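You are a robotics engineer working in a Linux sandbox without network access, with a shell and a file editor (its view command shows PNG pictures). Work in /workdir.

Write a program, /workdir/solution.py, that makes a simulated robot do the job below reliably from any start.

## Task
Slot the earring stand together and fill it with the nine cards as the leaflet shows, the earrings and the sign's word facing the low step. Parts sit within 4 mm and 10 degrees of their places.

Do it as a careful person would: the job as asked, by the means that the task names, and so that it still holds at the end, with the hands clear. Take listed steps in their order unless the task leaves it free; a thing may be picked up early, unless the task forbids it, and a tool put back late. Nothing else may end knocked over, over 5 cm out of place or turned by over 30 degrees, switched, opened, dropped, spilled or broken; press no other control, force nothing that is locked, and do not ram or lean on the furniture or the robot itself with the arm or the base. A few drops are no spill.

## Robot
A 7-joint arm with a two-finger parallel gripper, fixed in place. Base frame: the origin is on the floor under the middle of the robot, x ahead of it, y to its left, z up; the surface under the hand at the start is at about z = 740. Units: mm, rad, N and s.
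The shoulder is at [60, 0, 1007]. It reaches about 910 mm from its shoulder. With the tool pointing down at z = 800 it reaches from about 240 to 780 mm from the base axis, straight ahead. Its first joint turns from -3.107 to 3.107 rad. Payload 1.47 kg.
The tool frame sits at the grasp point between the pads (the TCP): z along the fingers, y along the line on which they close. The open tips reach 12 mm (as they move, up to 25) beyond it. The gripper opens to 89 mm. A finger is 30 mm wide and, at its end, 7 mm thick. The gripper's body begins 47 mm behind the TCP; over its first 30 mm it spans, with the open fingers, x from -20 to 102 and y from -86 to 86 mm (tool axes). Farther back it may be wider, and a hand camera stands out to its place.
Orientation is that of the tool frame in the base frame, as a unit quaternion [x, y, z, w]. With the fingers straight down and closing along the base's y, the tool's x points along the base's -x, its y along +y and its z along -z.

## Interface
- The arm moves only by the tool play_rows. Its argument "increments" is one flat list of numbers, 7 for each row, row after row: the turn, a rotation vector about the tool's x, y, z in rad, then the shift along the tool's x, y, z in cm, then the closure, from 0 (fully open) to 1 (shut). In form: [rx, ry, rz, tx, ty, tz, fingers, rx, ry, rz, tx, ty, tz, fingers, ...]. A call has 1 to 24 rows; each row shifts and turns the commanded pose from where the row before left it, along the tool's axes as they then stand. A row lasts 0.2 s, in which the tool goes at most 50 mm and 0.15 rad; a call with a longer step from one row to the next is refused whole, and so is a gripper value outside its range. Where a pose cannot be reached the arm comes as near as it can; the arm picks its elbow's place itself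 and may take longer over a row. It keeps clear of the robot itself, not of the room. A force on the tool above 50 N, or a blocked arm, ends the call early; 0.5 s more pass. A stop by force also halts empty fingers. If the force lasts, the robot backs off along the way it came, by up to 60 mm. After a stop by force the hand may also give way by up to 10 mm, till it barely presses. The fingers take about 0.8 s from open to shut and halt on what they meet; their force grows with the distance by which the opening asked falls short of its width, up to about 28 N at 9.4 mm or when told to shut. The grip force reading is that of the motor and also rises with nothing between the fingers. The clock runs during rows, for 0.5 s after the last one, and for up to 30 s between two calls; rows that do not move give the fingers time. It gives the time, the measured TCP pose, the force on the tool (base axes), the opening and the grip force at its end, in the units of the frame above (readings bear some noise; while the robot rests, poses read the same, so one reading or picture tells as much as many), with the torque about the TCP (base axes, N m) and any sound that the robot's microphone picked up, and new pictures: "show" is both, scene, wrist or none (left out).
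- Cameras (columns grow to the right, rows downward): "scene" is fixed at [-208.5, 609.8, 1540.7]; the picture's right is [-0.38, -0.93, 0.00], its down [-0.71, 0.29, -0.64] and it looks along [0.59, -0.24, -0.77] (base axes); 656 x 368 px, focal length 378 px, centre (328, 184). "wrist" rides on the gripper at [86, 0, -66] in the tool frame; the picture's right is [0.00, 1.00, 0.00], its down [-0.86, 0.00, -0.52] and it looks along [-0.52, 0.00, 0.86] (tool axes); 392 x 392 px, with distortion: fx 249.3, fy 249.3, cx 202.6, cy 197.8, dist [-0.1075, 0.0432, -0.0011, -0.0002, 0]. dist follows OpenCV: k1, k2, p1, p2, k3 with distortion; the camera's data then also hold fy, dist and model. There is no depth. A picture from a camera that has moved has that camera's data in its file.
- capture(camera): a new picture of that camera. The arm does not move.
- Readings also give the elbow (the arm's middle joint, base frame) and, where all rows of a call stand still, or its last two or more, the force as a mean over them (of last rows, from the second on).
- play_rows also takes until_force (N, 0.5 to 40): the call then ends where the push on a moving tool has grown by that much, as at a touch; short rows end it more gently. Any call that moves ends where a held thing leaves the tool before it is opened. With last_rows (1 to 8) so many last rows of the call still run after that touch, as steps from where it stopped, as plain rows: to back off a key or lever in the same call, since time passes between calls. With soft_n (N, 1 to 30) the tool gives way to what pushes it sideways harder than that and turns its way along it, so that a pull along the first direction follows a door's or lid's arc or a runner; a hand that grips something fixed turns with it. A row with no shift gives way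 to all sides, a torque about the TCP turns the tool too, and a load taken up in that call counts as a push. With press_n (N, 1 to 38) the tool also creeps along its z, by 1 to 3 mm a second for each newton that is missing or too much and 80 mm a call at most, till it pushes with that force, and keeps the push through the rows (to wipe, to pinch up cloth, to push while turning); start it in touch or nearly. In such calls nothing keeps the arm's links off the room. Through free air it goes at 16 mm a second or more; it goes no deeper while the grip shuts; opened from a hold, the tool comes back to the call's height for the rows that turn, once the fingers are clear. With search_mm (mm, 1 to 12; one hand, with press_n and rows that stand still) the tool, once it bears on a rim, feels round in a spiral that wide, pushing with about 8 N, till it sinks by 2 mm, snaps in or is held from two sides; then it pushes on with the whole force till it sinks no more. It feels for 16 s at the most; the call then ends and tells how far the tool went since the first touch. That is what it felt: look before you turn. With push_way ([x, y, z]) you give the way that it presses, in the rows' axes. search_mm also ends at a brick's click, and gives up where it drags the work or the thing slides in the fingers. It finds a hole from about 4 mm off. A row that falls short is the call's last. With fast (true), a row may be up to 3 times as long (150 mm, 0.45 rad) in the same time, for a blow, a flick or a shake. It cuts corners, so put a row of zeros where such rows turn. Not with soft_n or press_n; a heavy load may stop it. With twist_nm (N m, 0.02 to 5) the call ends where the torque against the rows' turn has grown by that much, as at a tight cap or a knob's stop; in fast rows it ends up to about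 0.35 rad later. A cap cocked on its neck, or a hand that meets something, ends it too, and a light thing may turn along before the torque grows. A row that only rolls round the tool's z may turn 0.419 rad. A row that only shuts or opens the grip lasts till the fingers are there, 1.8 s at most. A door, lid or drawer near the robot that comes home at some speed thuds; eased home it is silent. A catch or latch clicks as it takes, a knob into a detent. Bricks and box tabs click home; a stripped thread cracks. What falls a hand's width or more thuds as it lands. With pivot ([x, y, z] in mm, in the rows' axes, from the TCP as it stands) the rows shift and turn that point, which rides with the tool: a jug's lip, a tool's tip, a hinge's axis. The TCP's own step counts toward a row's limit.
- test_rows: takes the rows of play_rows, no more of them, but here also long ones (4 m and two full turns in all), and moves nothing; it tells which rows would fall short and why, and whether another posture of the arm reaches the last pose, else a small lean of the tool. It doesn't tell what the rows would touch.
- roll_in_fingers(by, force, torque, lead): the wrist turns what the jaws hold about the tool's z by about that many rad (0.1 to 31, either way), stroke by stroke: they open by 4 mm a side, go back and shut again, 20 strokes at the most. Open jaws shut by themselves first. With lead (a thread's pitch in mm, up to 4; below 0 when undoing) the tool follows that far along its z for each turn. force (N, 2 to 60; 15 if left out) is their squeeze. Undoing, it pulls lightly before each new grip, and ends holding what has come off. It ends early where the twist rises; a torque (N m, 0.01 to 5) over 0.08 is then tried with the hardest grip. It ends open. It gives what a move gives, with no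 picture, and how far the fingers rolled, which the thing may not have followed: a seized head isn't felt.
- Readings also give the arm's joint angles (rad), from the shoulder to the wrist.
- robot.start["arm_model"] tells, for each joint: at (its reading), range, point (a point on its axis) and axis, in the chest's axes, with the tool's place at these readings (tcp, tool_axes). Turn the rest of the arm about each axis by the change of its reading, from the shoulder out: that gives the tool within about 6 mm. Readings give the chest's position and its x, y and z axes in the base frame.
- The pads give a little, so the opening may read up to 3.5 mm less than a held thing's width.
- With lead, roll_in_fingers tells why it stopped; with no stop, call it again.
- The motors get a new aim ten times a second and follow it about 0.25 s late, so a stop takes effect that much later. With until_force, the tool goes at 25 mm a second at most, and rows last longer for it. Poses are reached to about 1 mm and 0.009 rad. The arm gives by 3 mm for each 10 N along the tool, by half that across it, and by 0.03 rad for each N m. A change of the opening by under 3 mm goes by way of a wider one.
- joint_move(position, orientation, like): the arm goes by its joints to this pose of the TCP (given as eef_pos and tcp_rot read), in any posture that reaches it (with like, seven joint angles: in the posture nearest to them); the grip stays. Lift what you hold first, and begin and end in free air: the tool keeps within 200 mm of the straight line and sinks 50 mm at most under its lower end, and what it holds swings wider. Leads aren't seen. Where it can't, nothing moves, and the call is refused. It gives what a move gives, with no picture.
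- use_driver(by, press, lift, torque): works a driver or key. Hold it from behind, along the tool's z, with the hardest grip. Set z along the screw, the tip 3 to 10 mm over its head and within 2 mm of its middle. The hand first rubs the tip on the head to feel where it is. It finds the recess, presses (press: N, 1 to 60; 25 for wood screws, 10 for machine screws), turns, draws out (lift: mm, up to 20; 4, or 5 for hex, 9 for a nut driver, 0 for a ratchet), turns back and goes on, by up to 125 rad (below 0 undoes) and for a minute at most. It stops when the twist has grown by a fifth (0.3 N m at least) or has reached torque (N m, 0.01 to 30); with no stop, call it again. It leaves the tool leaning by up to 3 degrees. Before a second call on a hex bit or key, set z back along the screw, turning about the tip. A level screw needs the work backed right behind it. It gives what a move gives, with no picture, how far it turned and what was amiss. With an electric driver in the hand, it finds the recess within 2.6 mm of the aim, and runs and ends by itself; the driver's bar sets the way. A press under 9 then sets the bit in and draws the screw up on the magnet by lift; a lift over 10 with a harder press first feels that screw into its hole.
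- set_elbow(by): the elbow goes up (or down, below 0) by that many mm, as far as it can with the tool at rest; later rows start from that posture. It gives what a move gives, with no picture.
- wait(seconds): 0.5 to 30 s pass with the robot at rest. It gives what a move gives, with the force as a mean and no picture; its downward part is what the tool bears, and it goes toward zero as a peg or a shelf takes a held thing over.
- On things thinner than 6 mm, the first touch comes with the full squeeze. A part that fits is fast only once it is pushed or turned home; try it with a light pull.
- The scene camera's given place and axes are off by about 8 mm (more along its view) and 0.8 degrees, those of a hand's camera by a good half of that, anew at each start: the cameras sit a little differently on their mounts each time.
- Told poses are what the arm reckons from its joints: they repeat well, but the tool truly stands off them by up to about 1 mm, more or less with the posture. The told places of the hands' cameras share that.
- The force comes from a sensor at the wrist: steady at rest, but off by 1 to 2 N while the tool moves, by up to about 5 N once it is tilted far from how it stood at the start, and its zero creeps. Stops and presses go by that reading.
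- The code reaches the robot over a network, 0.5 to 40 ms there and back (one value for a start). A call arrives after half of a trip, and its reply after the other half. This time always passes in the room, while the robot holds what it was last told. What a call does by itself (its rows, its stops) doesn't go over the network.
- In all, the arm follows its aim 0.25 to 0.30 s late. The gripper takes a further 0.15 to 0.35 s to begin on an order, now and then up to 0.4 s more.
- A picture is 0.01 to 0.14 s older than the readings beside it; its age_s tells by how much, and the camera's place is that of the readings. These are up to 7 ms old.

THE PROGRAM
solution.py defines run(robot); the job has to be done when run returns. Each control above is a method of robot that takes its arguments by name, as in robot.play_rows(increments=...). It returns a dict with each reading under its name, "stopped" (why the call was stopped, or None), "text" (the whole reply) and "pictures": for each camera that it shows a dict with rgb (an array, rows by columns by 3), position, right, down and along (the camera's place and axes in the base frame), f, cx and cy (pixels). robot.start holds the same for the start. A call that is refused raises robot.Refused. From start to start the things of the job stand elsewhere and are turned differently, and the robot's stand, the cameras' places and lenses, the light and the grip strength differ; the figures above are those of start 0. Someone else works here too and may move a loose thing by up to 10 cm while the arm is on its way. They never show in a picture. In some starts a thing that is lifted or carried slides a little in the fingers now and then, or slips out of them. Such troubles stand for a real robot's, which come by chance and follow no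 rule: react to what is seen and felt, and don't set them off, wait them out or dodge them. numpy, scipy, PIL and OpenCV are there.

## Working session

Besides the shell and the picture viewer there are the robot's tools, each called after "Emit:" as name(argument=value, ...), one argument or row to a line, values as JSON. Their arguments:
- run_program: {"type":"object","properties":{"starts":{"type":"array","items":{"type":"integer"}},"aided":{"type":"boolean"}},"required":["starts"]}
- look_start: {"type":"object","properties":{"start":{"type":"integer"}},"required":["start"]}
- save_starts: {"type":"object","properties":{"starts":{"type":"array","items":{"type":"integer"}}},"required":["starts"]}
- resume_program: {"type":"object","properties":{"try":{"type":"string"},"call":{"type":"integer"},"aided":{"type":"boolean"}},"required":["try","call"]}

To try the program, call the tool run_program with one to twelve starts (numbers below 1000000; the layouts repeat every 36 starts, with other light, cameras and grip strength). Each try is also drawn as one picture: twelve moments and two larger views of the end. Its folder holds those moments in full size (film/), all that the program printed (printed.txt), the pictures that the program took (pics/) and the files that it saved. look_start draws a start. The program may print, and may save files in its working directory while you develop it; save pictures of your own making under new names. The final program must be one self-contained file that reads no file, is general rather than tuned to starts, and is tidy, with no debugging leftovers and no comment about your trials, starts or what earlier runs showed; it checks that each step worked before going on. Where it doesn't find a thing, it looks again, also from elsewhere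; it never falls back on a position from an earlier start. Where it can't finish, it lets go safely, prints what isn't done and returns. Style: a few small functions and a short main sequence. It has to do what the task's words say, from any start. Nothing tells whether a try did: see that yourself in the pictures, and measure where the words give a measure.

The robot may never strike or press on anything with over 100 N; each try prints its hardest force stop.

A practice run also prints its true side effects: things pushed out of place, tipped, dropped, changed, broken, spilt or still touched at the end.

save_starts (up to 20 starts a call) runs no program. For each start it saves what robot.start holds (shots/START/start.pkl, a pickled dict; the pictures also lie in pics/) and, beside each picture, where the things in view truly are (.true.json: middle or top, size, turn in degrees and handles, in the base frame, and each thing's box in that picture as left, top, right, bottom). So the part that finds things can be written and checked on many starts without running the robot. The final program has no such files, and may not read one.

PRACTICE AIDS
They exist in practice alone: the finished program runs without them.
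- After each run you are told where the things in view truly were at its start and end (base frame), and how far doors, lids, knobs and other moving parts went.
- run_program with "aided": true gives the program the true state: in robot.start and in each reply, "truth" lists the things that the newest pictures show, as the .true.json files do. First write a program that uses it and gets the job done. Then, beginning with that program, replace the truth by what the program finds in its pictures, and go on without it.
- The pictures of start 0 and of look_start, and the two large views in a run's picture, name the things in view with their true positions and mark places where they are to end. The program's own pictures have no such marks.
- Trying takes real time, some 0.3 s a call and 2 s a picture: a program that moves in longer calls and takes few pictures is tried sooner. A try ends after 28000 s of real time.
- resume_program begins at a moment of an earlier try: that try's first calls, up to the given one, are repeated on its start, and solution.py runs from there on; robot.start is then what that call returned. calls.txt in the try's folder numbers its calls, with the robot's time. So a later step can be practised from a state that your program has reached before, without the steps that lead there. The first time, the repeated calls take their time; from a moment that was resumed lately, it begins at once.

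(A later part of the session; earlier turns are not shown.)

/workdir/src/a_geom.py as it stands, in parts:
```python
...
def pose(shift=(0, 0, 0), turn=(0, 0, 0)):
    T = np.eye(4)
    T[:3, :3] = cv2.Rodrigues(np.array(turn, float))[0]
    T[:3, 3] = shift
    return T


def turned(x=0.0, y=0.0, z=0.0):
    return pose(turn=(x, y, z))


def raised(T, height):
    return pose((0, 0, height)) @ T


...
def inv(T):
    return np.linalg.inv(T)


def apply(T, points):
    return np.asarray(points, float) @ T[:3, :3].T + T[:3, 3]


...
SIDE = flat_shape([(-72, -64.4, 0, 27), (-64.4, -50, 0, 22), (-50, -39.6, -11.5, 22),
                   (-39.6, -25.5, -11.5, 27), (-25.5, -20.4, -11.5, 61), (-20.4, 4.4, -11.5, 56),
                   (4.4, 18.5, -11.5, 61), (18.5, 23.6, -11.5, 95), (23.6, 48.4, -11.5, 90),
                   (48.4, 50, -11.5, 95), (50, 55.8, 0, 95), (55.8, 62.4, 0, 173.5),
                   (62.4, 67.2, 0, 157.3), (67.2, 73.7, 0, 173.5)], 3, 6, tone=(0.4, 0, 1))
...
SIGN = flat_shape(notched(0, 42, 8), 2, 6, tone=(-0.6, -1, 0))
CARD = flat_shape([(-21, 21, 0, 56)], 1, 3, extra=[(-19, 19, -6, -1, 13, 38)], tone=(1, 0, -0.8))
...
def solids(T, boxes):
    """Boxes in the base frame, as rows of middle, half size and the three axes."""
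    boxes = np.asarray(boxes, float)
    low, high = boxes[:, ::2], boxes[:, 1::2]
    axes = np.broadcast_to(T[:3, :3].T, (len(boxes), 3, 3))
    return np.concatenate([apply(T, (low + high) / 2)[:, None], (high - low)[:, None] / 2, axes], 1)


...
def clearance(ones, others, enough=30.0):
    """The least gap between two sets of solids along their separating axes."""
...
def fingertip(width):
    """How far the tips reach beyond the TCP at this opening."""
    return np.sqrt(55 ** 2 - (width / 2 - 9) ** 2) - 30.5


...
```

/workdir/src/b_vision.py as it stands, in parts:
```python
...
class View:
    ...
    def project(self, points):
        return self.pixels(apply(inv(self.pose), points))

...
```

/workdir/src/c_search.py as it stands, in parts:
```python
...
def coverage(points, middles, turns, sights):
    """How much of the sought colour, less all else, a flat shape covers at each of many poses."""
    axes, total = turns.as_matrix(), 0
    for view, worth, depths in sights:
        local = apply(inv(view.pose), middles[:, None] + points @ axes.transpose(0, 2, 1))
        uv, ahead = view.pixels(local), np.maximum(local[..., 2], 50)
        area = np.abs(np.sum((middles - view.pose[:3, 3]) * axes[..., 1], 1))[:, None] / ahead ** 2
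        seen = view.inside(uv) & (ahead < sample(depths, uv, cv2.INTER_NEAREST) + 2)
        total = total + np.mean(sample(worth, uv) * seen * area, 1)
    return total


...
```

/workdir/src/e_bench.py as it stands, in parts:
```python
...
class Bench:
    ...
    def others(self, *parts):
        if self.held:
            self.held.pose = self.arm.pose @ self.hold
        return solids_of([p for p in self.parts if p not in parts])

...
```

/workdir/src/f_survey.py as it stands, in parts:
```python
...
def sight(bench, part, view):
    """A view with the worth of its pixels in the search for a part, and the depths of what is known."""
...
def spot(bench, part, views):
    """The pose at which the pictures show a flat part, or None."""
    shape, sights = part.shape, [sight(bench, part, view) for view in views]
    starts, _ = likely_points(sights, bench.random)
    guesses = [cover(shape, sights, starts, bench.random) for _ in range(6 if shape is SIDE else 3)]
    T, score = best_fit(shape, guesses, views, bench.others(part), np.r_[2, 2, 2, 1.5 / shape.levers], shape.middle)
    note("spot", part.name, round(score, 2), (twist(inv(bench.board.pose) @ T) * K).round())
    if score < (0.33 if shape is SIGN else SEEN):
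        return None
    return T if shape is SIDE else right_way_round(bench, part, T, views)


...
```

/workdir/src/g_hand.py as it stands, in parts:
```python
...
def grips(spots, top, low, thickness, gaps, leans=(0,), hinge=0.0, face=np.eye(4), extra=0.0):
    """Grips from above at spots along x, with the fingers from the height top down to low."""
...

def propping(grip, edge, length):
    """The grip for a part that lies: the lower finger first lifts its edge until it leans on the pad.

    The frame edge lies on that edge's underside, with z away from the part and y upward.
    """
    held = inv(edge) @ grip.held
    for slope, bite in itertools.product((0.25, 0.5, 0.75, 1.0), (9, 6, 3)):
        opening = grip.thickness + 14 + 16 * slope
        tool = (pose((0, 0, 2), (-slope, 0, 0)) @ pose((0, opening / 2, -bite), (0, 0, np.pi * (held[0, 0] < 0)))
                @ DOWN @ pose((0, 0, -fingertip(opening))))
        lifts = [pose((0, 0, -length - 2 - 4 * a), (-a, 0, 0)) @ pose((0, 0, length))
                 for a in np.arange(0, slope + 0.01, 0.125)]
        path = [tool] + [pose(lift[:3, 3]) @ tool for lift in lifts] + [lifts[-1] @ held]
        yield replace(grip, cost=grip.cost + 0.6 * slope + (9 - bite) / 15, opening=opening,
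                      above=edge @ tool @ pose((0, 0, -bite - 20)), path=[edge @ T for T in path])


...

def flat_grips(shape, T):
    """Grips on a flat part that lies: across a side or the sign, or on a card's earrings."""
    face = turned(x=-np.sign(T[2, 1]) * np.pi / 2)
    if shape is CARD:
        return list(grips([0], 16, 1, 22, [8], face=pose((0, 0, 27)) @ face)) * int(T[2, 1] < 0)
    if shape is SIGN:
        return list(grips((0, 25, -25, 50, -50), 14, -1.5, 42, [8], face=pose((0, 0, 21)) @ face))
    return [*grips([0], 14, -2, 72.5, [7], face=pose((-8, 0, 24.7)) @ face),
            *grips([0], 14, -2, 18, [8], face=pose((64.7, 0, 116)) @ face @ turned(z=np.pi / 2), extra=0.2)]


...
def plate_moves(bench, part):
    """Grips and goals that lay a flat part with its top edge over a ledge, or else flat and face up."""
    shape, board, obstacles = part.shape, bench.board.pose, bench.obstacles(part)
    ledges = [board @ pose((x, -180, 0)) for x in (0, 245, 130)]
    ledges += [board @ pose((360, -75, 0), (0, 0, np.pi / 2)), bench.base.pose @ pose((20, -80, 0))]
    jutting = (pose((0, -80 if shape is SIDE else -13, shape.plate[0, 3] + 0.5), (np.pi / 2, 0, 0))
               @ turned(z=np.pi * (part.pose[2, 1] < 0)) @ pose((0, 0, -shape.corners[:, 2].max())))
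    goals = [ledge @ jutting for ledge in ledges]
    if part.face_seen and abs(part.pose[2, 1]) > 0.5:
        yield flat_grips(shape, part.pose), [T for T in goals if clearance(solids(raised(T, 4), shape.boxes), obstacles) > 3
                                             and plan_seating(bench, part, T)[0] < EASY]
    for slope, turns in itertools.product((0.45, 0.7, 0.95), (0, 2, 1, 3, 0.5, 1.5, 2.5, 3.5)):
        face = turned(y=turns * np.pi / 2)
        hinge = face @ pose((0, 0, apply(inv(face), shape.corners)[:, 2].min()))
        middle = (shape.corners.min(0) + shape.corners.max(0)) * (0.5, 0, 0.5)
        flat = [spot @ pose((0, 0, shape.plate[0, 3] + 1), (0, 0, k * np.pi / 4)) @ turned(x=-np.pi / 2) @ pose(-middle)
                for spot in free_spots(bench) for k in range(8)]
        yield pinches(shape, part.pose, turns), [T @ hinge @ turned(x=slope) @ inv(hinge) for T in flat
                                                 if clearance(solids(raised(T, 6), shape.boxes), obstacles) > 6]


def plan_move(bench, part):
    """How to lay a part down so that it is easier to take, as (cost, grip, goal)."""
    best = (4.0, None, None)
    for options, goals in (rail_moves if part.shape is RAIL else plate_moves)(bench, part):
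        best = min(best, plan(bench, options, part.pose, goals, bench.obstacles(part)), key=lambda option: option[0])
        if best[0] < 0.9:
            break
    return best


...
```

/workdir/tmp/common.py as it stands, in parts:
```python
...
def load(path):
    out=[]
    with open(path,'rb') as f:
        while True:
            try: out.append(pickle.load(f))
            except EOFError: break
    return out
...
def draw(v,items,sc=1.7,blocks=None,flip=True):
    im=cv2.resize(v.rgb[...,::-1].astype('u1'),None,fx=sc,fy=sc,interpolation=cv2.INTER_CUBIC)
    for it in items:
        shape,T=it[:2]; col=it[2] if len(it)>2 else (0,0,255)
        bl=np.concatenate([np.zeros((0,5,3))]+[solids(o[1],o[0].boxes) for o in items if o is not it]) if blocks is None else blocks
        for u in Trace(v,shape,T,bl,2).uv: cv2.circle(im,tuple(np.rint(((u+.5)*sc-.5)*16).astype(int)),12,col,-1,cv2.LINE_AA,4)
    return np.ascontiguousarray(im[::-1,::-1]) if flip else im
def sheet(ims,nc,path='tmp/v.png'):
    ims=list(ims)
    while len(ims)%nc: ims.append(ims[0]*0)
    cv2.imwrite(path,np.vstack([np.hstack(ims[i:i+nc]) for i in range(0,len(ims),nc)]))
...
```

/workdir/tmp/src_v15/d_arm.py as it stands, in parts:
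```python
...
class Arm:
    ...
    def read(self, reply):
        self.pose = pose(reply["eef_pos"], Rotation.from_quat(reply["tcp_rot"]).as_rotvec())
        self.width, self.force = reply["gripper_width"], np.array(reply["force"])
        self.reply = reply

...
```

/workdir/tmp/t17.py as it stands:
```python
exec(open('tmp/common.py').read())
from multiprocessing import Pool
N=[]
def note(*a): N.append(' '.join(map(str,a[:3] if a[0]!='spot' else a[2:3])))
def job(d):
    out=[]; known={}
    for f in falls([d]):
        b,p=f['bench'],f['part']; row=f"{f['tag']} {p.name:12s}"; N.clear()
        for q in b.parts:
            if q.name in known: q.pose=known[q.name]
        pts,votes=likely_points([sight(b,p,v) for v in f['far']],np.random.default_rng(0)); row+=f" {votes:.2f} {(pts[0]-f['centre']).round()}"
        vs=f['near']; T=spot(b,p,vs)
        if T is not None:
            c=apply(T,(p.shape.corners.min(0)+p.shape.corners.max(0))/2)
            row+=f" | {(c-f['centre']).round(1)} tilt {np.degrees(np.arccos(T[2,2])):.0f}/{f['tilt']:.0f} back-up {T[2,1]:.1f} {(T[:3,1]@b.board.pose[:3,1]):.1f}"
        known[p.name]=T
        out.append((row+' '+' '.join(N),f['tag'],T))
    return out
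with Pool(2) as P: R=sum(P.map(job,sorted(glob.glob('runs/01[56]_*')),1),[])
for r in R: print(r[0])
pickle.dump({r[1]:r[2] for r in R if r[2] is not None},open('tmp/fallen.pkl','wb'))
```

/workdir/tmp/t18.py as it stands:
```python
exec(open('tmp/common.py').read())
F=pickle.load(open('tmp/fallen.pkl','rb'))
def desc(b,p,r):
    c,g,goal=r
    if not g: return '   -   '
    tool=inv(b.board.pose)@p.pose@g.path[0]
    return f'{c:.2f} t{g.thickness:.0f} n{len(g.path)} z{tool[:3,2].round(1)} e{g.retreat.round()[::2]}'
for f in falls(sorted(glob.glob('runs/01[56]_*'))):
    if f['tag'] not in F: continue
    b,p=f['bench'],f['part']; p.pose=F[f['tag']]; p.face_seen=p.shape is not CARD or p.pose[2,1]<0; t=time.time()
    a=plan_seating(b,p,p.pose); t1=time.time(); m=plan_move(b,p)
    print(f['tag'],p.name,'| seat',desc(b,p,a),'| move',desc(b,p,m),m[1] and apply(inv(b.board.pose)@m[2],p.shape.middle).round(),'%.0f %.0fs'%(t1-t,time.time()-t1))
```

```bash
cd /workdir && python - <<'E'
p='src/g_hand.py'; s=open(p).read()
a=s.index('def propping'); b=s.index('def flat_grips')
s=s[:a]+'''def propping(grip, edge, width, length):
    """The grip for a part that lies: the lower finger first lifts its edge until it leans on the pad.

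    The frame edge lies at the middle of that edge's underside, with z away from the part and y upward.
    """
    held, tip = inv(edge) @ grip.held, fingertip(grip.thickness)
    depth = -apply(held, [(-16, 0, tip), (16, 0, tip)])[:, 2].min()
    for deepest in (9, 6, 3):
        shallow = raised(held, depth - deepest)
        x, _, z = apply(inv(shallow), np.outer(np.linspace(-0.35, 0.35, 15), (width, 0, 0))).T
        bite = np.minimum(tip - z, 16 - abs(x)).max()
        for slope in (0.25, 0.5, 0.75, 1.0) * int(bite > 2.5):
            opening = grip.thickness + 14 + 16 * slope
            tool = pose((0, 0, 2), (-slope, 0, 0)) @ pose((0, (opening - grip.thickness) / 2, 0)) @ shallow
            lifts = [pose((0, 0, -length - 2 - 4 * a), (-a, 0, 0)) @ pose((0, 0, length))
                     for a in np.arange(0, slope + 0.01, 0.125)]
            path = [tool] + [pose(lift[:3, 3]) @ tool for lift in lifts] + [lifts[-1] @ held]
            yield replace(grip, cost=grip.cost + 0.6 * slope + (9 - bite) / 15, opening=opening,
                          above=edge @ tool @ pose((0, 0, -deepest - 20)), path=[edge @ T for T in path])


PINCHES = {SIDE: ([62], 35.5, 10), CARD: ([0], 16, 8), SIGN: ([0, 18, -18, 36, -36], 25, 10)}


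def pinches(shape, T, turns=None):
    """Grips on the faces of a flat part: those that can seat it, or any at the edge so many quarter turns on."""
    face, half = turned(y=(turns or 0) * np.pi / 2), shape.plate[0, 3]
    x, _, z = apply(inv(face), shape.corners).T
    top, ends, lean = z.max(), x[z > z.max() - 1], (T @ face)[2, 1]
    spots, depth, gap = PINCHES[shape]
    spots = spots if turns is None else ends.mean() + np.array([0, 8, -8, 16, -16][:1 + int(np.ptp(ends) / 10)])
    leans = (0, 0.07, -0.07, 0.14, -0.14) if shape is SIGN else (0,)
    yield from grips(spots, top, top - depth, 2 * half, [gap], leans, z.min() + 6, face)
    if abs(lean) > 0.3:
        edge = face @ pose((ends.mean(), 0, top), (0, 0, np.pi * (lean < 0))) @ pose((0, -half, 0))
        for grip in grips(spots, top, top - depth, 2 * half, [gap], face=face):
            yield from propping(grip, edge, np.ptp(ends), np.ptp(z))


'''+s[b:]
a=s.index('    for slope, turns in itertools.product((0.45'); b=s.index('def plan_move')
s=s[:a]+'''    middle = (shape.corners.min(0) + shape.corners.max(0)) * (0.5, 0, 0.5)
    flat = [spot @ pose((0, 0, shape.plate[0, 3] + 1), (0, 0, k * np.pi / 4)) @ turned(x=-np.pi / 2) @ pose(-middle)
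            for spot in free_spots(bench) for k in range(8)]
    flat = [T for T in flat if clearance(solids(raised(T, 6), shape.boxes), obstacles) > 6]
    for turns in (0, 2, 1, 3, 0.5, 1.5, 2.5, 3.5):
        face = turned(y=turns * np.pi / 2)
        hinge = face @ pose((0, 0, apply(inv(face), shape.corners)[:, 2].min()))
        tipped = hinge @ turned(x={SIDE: 0.45, CARD: 0.75, SIGN: 0.95}[shape]) @ inv(hinge)
        yield pinches(shape, part.pose, turns), [T @ tipped for T in flat]


'''+s[b:]
open(p,'w').write(s)
E
export OMP_NUM_THREADS=1 OPENBLAS_NUM_THREADS=1; python tmp/t18.py > tmp/o.txt &
cat > tmp/t21.py <<'E'
exec(open('tmp/common.py').read())
F=pickle.load(open('tmp/fallen.pkl','rb')); ims=[]
for f in falls(sorted(set(d for a in sys.argv[1:] for d in glob.glob('runs/01[56]_start'+a.split(':')[0])))):
    if f['tag'] not in sys.argv[1:]: continue
    b,p=f['bench'],f['part']
    for v in f['near']:
        im=draw(v,[(p.shape,F[f['tag']])],3,b.others(p),False); u=v.project([f['centre']])[0]*3
        ims.append(cv2.getRectSubPix(im,(400,400),tuple(map(float,u))))
    for v in f['near']:
        im=cv2.resize(np.dstack([(sight(b,p,v)[1]+.6)*159]*3).astype('u1'),None,fx=3,fy=3); u=v.project([f['centre']])[0]*3
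        ims.append(cv2.getRectSubPix(im,(400,400),tuple(map(float,u))))
sheet(ims,3)
E
python tmp/t21.py 48:126; wait; cat tmp/o.txt
```

```text
44:101 yellow disc | seat    -    | move 0.36 t2 n7 z[-0.   0.9 -0.5] e[ 0. 40.] [237. -95.  21.] 0 0s
44:126 teal disc | seat    -    | move    -    None 0 3s
44:188 teal drop | seat    -    | move 1.36 t2 n11 z[ 0.3 -0.2 -0.9] e[  0. -40.] [245. -87.  21.] 0 3s
44:253 yellow bar | seat    -    | move 1.38 t2 n11 z[-0.7 -0.  -0.8] e[40.  0.] [249. -99.  16.] 0 2s
44:275 sign | seat    -    | move 1.19 t42 n1 z[ 0.  0. -1.] e[0. 0.] [   0. -166.    3.] 1 5s
46:103 yellow disc | seat    -    | move 0.56 t2 n7 z[ 0.   1.  -0.3] e[ 0. 40.] [ 240. -100.   21.] 0 0s
46:142 red disc | seat    -    | move 0.12 t22 n1 z[ 0.   0.6 -0.8] e[0. 0.] [345. -75.   2.] 0 1s
46:178 yellow drop | seat    -    | move 0.83 t2 n9 z[ 0.5  0.1 -0.9] e[  0. -40.] [  -8. -130.   21.] 0 1s
46:217 teal bar | seat    -    | move 0.50 t2 n9 z[-0.   0.2 -1. ] e[ 0. 40.] [ 240. -100.   21.] 0 0s
46:274 sign | seat 0.65 t4 n1 z[-0.4 -0.  -0.9] e[ 0. 52.] | move 0.66 t4 n1 z[-0.4 -0.  -0.9] e[ 0. 52.] [ 245. -107.   16.] 0 0s
48:126 teal disc | seat    -    | move 3.04 t2 n11 z[-0.5  0.2 -0.8] e[-40.  -0.] [241. -91.  16.] 0 4s
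48:152 red disc | seat    -    | move 1.39 t2 n11 z[ 0.4 -0.3 -0.9] e[-40.  -0.] [  -4. -126.   16.] 0 3s
48:179 red drop | seat    -    | move 0.51 t2 n5 z[-0.2  0.7 -0.7] e[ 0. 40.] [ 240. -100.   21.] 0 0s
48:206 yellow drop | seat    -    | move 3.83 t2 n11 z[ 0.5  0.2 -0.8] e[  0. -40.] [ 250. -100.   21.] 0 4s
48:288 sign | seat    -    | move 0.68 t4 n11 z[ 0.  -0.1 -1. ] e[  0. -52.] [251. -95.  25.] 1 3s
57:147 red drop | seat    -    | move 0.35 t2 n7 z[-0.  -0.4 -0.9] e[  0. -40.] [250. -90.  21.] 0 1s
57:170 yellow drop | seat    -    | move    -    None 0 2s
57:231 red bar | seat    -    | move 1.07 t2 n11 z[ 0. -0. -1.] e[-40.  -0.] [ 245. -101.   16.] 0 3s
57:270 sign | seat 0.21 t4 n1 z[-0.1 -0.  -1. ] e[ 0. 52.] | move 0.23 t4 n1 z[-0.1 -0.  -1. ] e[ 0. 52.] [ 245. -107.   16.] 0 0s
58:33 left side | seat    -    | move 0.32 t72 n1 z[-0. -0. -1.] e[0. 0.] [  5. -53.  21.] 0 0s
59:110 left side | seat    -    | move 0.48 t6 n1 z[ 0.   1.  -0.2] e[  0. -66.] [ 29. -14.  68.] 0 0s
60:55 left side | seat    -    | move 0.34 t72 n1 z[-0. -0. -1.] e[0. 0.] [  5. -53.  21.] 0 0s
62:50 right side | seat    -    | move 0.17 t72 n1 z[ 0.   0.2 -1. ] e[0. 0.] [  5. -54.  21.] 0 0s
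63:33 left side | seat 1.40 t6 n11 z[ 0.5  0.4 -0.8] e[ 0. 66.] | move 0.11 t72 n1 z[-0. -0. -1.] e[0. 0.] [  4. -53.  21.] 0 0s
```

View /workdir/tmp/v.png

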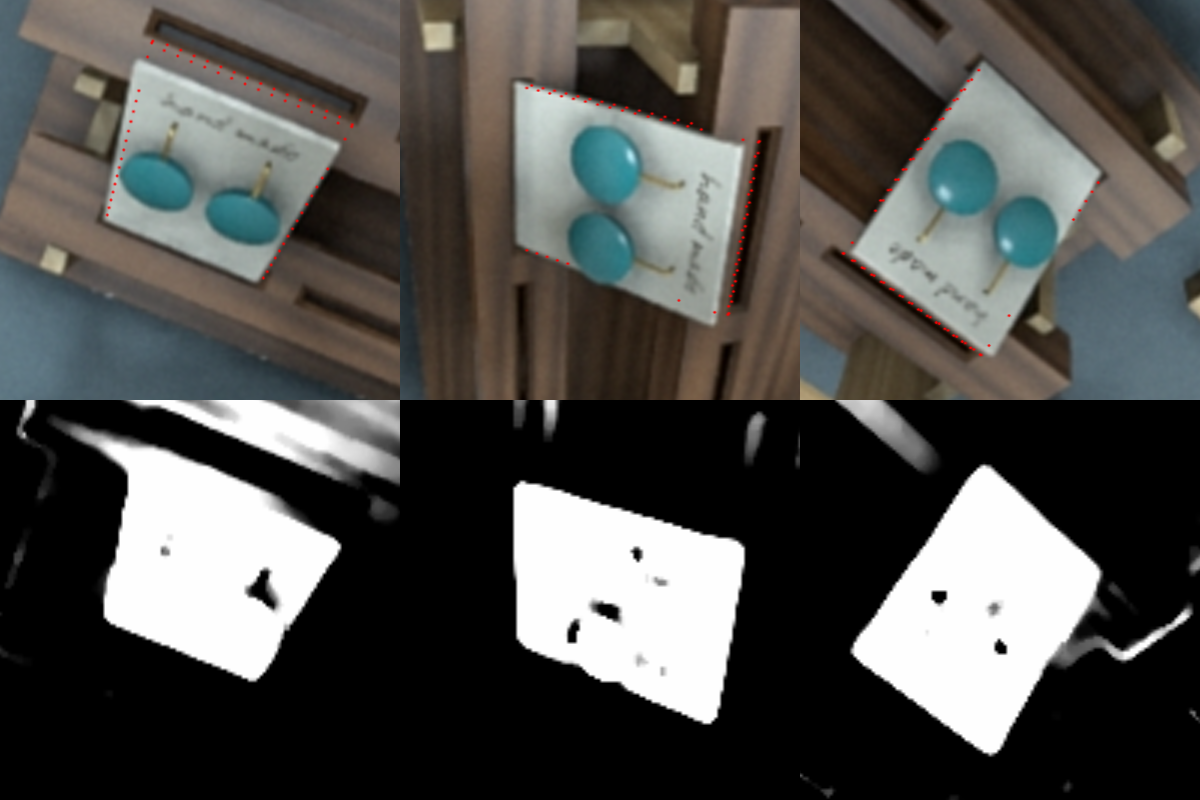

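```bash
cd /workdir && sed -i 's/cv2.INTER_NEAREST) + 2)/cv2.INTER_NEAREST))/' src/c_search.py && sed -i 's/np.r_\[2, 2, 2, 1.5 \/ shape.levers\]/np.r_[1, 1, 1, 0.8 \/ shape.levers] * (1 if shape is CARD else 2.5)/' src/f_survey.py && cat > tmp/t22.py <<'E'
exec(open('tmp/common.py').read())
ims=[]
for f in falls(['runs/016_start60','runs/016_start58']):
    for v in f['near'][:2]: ims.append(cv2.resize(v.rgb[...,::-1].astype('u1'),None,fx=1.6,fy=1.6,interpolation=cv2.INTER_CUBIC))
sheet([np.ascontiguousarray(np.rot90(i)) for i in ims[:2]],2)
E
python tmp/t22.py; export OMP_NUM_THREADS=1 OPENBLAS_NUM_THREADS=1; python tmp/t17.py | cut -c1-20,42-150
```

```text
44:101 yellow disc  [-0.3  0.8  1.3] tilt 90/90 back-up 1.0 -0.0 0.78 matches [0. 0. 0. 0.] [ 0.  -0.1 -0.1  0. ]
44:126 teal disc    [0.  0.6 1.2] tilt 89/90 back-up 1.0 0.0 0.83 matches [0. 0. 0. 0.] [ 0.  -0.1 -0.1  0. ]
44:188 teal drop    [-0.   1.   0.6] tilt 79/101 back-up 1.0 -0.0 0.77 matches [0. 0. 0. 0.] [ 0.  -0.1 -0.1  0. ]
44:253 yellow bar   [-0.2  0.6  1.7] tilt 111/112 back-up 0.9 -0.4 0.84 matches [0. 0. 0. 0.] [ 0.  -0.1 -0.1  0. ]
44:275 sign          | [-0.3  1.   0.4] tilt 91/90 back-up 1.0 -0.0 0.47
46:103 yellow disc  [ 1.3 -0.4  1.5] tilt 76/104 back-up 1.0 -0.2 0.72 matches [0. 0. 0. 0.] [ 0.  -0.1 -0.1  0. ]
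46:142 red disc     [ 1.5 -0.1  1.5] tilt 51/51 back-up -0.8 0.6 0.73 matches [0.77 0.   0.   0.76] [ 0.23  0.    0.   -0.1 ]
46:178 yellow drop   | [ -2.  -10.9 -11.8] tilt 75/90 back-up 1.0 0.0 0.51 matches [0.   0.04 0.04 0.  ] [0.   0.15 0.02 0.  ]
46:217 teal bar     [0.7 0.1 1.9] tilt 55/55 back-up 0.8 0.6 0.68 matches [0. 0. 0. 0.] [ 0.    0.09 -0.1   0.  ]
46:274 sign          | [ 0.5 -0.   1.3] tilt 0/0 back-up 0.0 1.0 0.57
48:126 teal disc    [2.3 1.7 2.5] tilt 44/41 back-up -0.7 0.7 0.57 matches [0.83 0.   0.   0.64] [-0.1   0.    0.    0.22]
48:152 red disc     [0.8 0.7 2. ] tilt 111/111 back-up 0.9 -0.4 0.77 matches [0. 0. 0. 0.] [ 0.  -0.1 -0.1  0. ]
48:179 red drop     [1.1 0.9 1.3] tilt 62/61 back-up 0.9 0.5 0.71 matches [0. 0. 0. 0.] [ 0.   -0.1  -0.05  0.  ]
48:206 yellow drop  [1.2 1.2 2.1] tilt 85/86 back-up -0.7 0.7 0.69 matches [0.32 0.   0.   0.63] [-0.1   0.    0.    0.23]
48:288 sign         [1.4 1.  1.3] tilt 116/116 back-up 0.9 -0.4 0.48
57:147 red drop     [ 1.3 -0.   1.6] tilt 51/130 back-up 0.8 -0.6 0.86 matches [0. 0. 0. 0.] [ 0.   -0.08 -0.1   0.  ]
57:170 yellow drop   0.42
57:207 teal bar     3
57:231 red bar      [1.6 0.  0.3] tilt 90/90 back-up -0.9 0.5 0.77 matches [0.41 0.   0.   0.58] [-0.09  0.    0.    0.27]
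57:270 sign          | [ 1.6 -0.2  0.1] tilt 0/0 back-up -0.0 1.0 0.49
58:33 left side    2| [ 0.2 -0.7  0.7] tilt 89/89 back-up -0.9 -0.3 0.7
59:110 left side     | [ 0.1 -1.7  0.7] tilt 83/83 back-up -0.1 -0.0 0.66
60:55 left side    20.43
61:50 right side   20.36
62:50 right side   2| [ 1.1 -0.3  0.9] tilt 90/90 back-up -1.0 0.0 0.67
63:33 left side    2| [-1.2  0.8  0.6] tilt 90/90 back-up -1.0 -0.0 0.76
```

View /workdir/tmp/v.png

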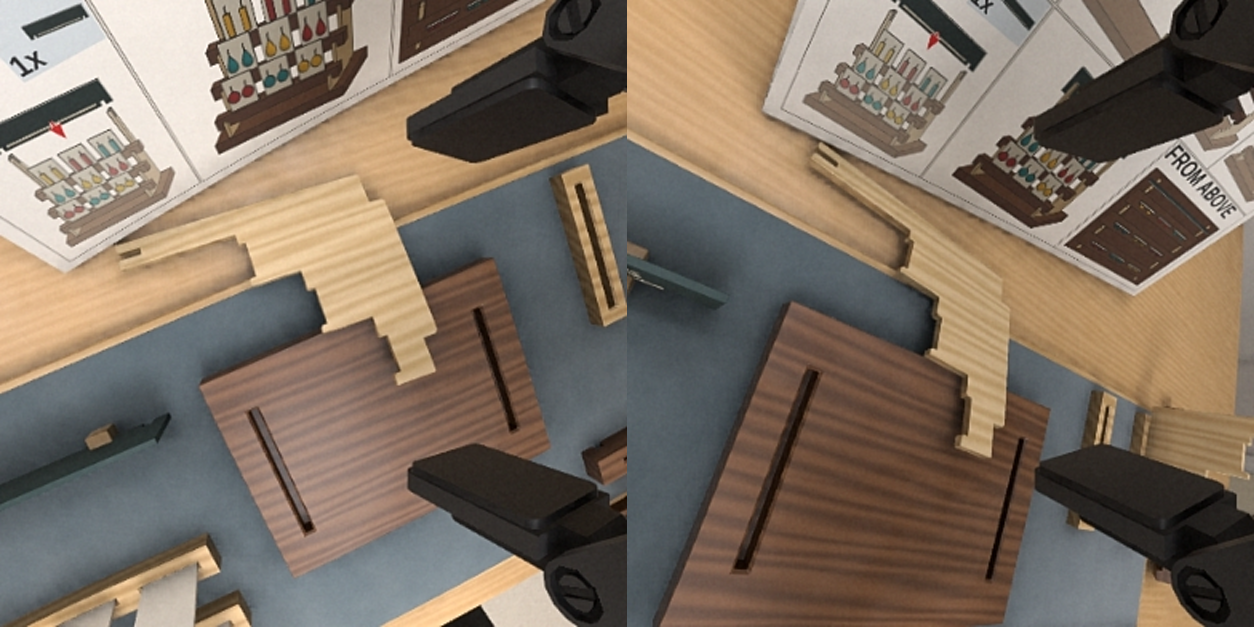

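```bash
cd /workdir && ls runs | head -4; ls runs/001*/pics | grep png | tr '\n' ' '; python - <<'E'
import cv2,glob,numpy as np
fs=sorted(glob.glob('/workdir/runs/001*/pics/*wrist.png'))
sc=[]
for f in fs:
    im=cv2.imread(f).astype(float); sc.append(((im.min(2)>170)&(np.ptp(im,axis=2)<25)).mean())
o=np.argsort(sc)[::-1][:3]; print([fs[i] for i in o])
cv2.imwrite('/workdir/tmp/v.png',np.hstack([cv2.resize(cv2.imread(fs[i]),None,fx=1.3,fy=1.3,interpolation=cv2.INTER_CUBIC) for i in o]))
E
```

```text
002_start1
004_start8
005_start8
006_start8
[]ls: cannot access 'runs/001*/pics': No such file or directory
Traceback (most recent call last):
  File "<stdin>", line 7, in <module>
ValueError: need at least one array to concatenate
```

View /workdir/tmp/v.png

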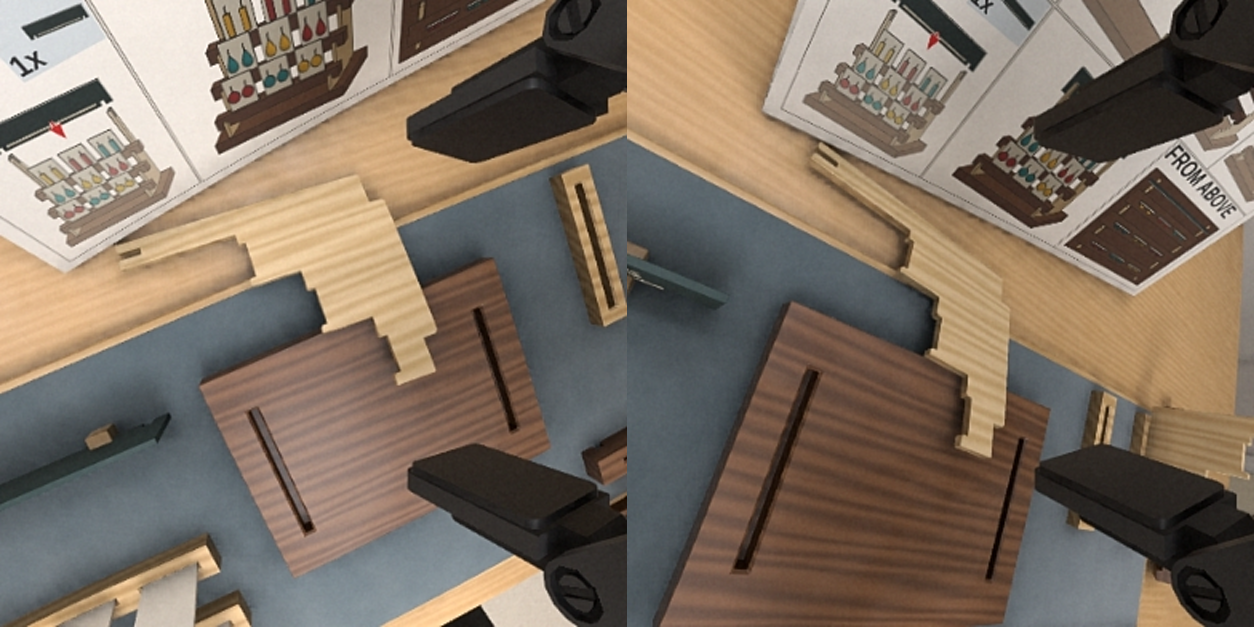

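```bash
cd /workdir; python - <<'E'
import cv2,glob,numpy as np
fs=sorted(glob.glob('/workdir/runs/00[2456]*/pics/*wrist.png')+glob.glob('/workdir/pics/*wrist.png'))
sc=[]
for f in fs:
    im=cv2.imread(f); g=cv2.cvtColor(im,cv2.COLOR_BGR2GRAY); w=(im.min(2)>160)&(np.ptp(im,axis=2)<30)
    sc.append((w&(cv2.dilate((g<70).astype('u1'),np.ones((7,7)))>0)).mean())
o=np.argsort(sc)[::-1][:2]; print(len(fs),[fs[i] for i in o])
cv2.imwrite('/workdir/tmp/v.png',np.hstack([cv2.resize(cv2.imread(fs[i]),None,fx=1.8,fy=1.8,interpolation=cv2.INTER_CUBIC) for i in o]))
E
```

```text
67 ['/workdir/runs/004_start8/pics/009_wrist.png', '/workdir/runs/004_start8/pics/004_wrist.png']
```

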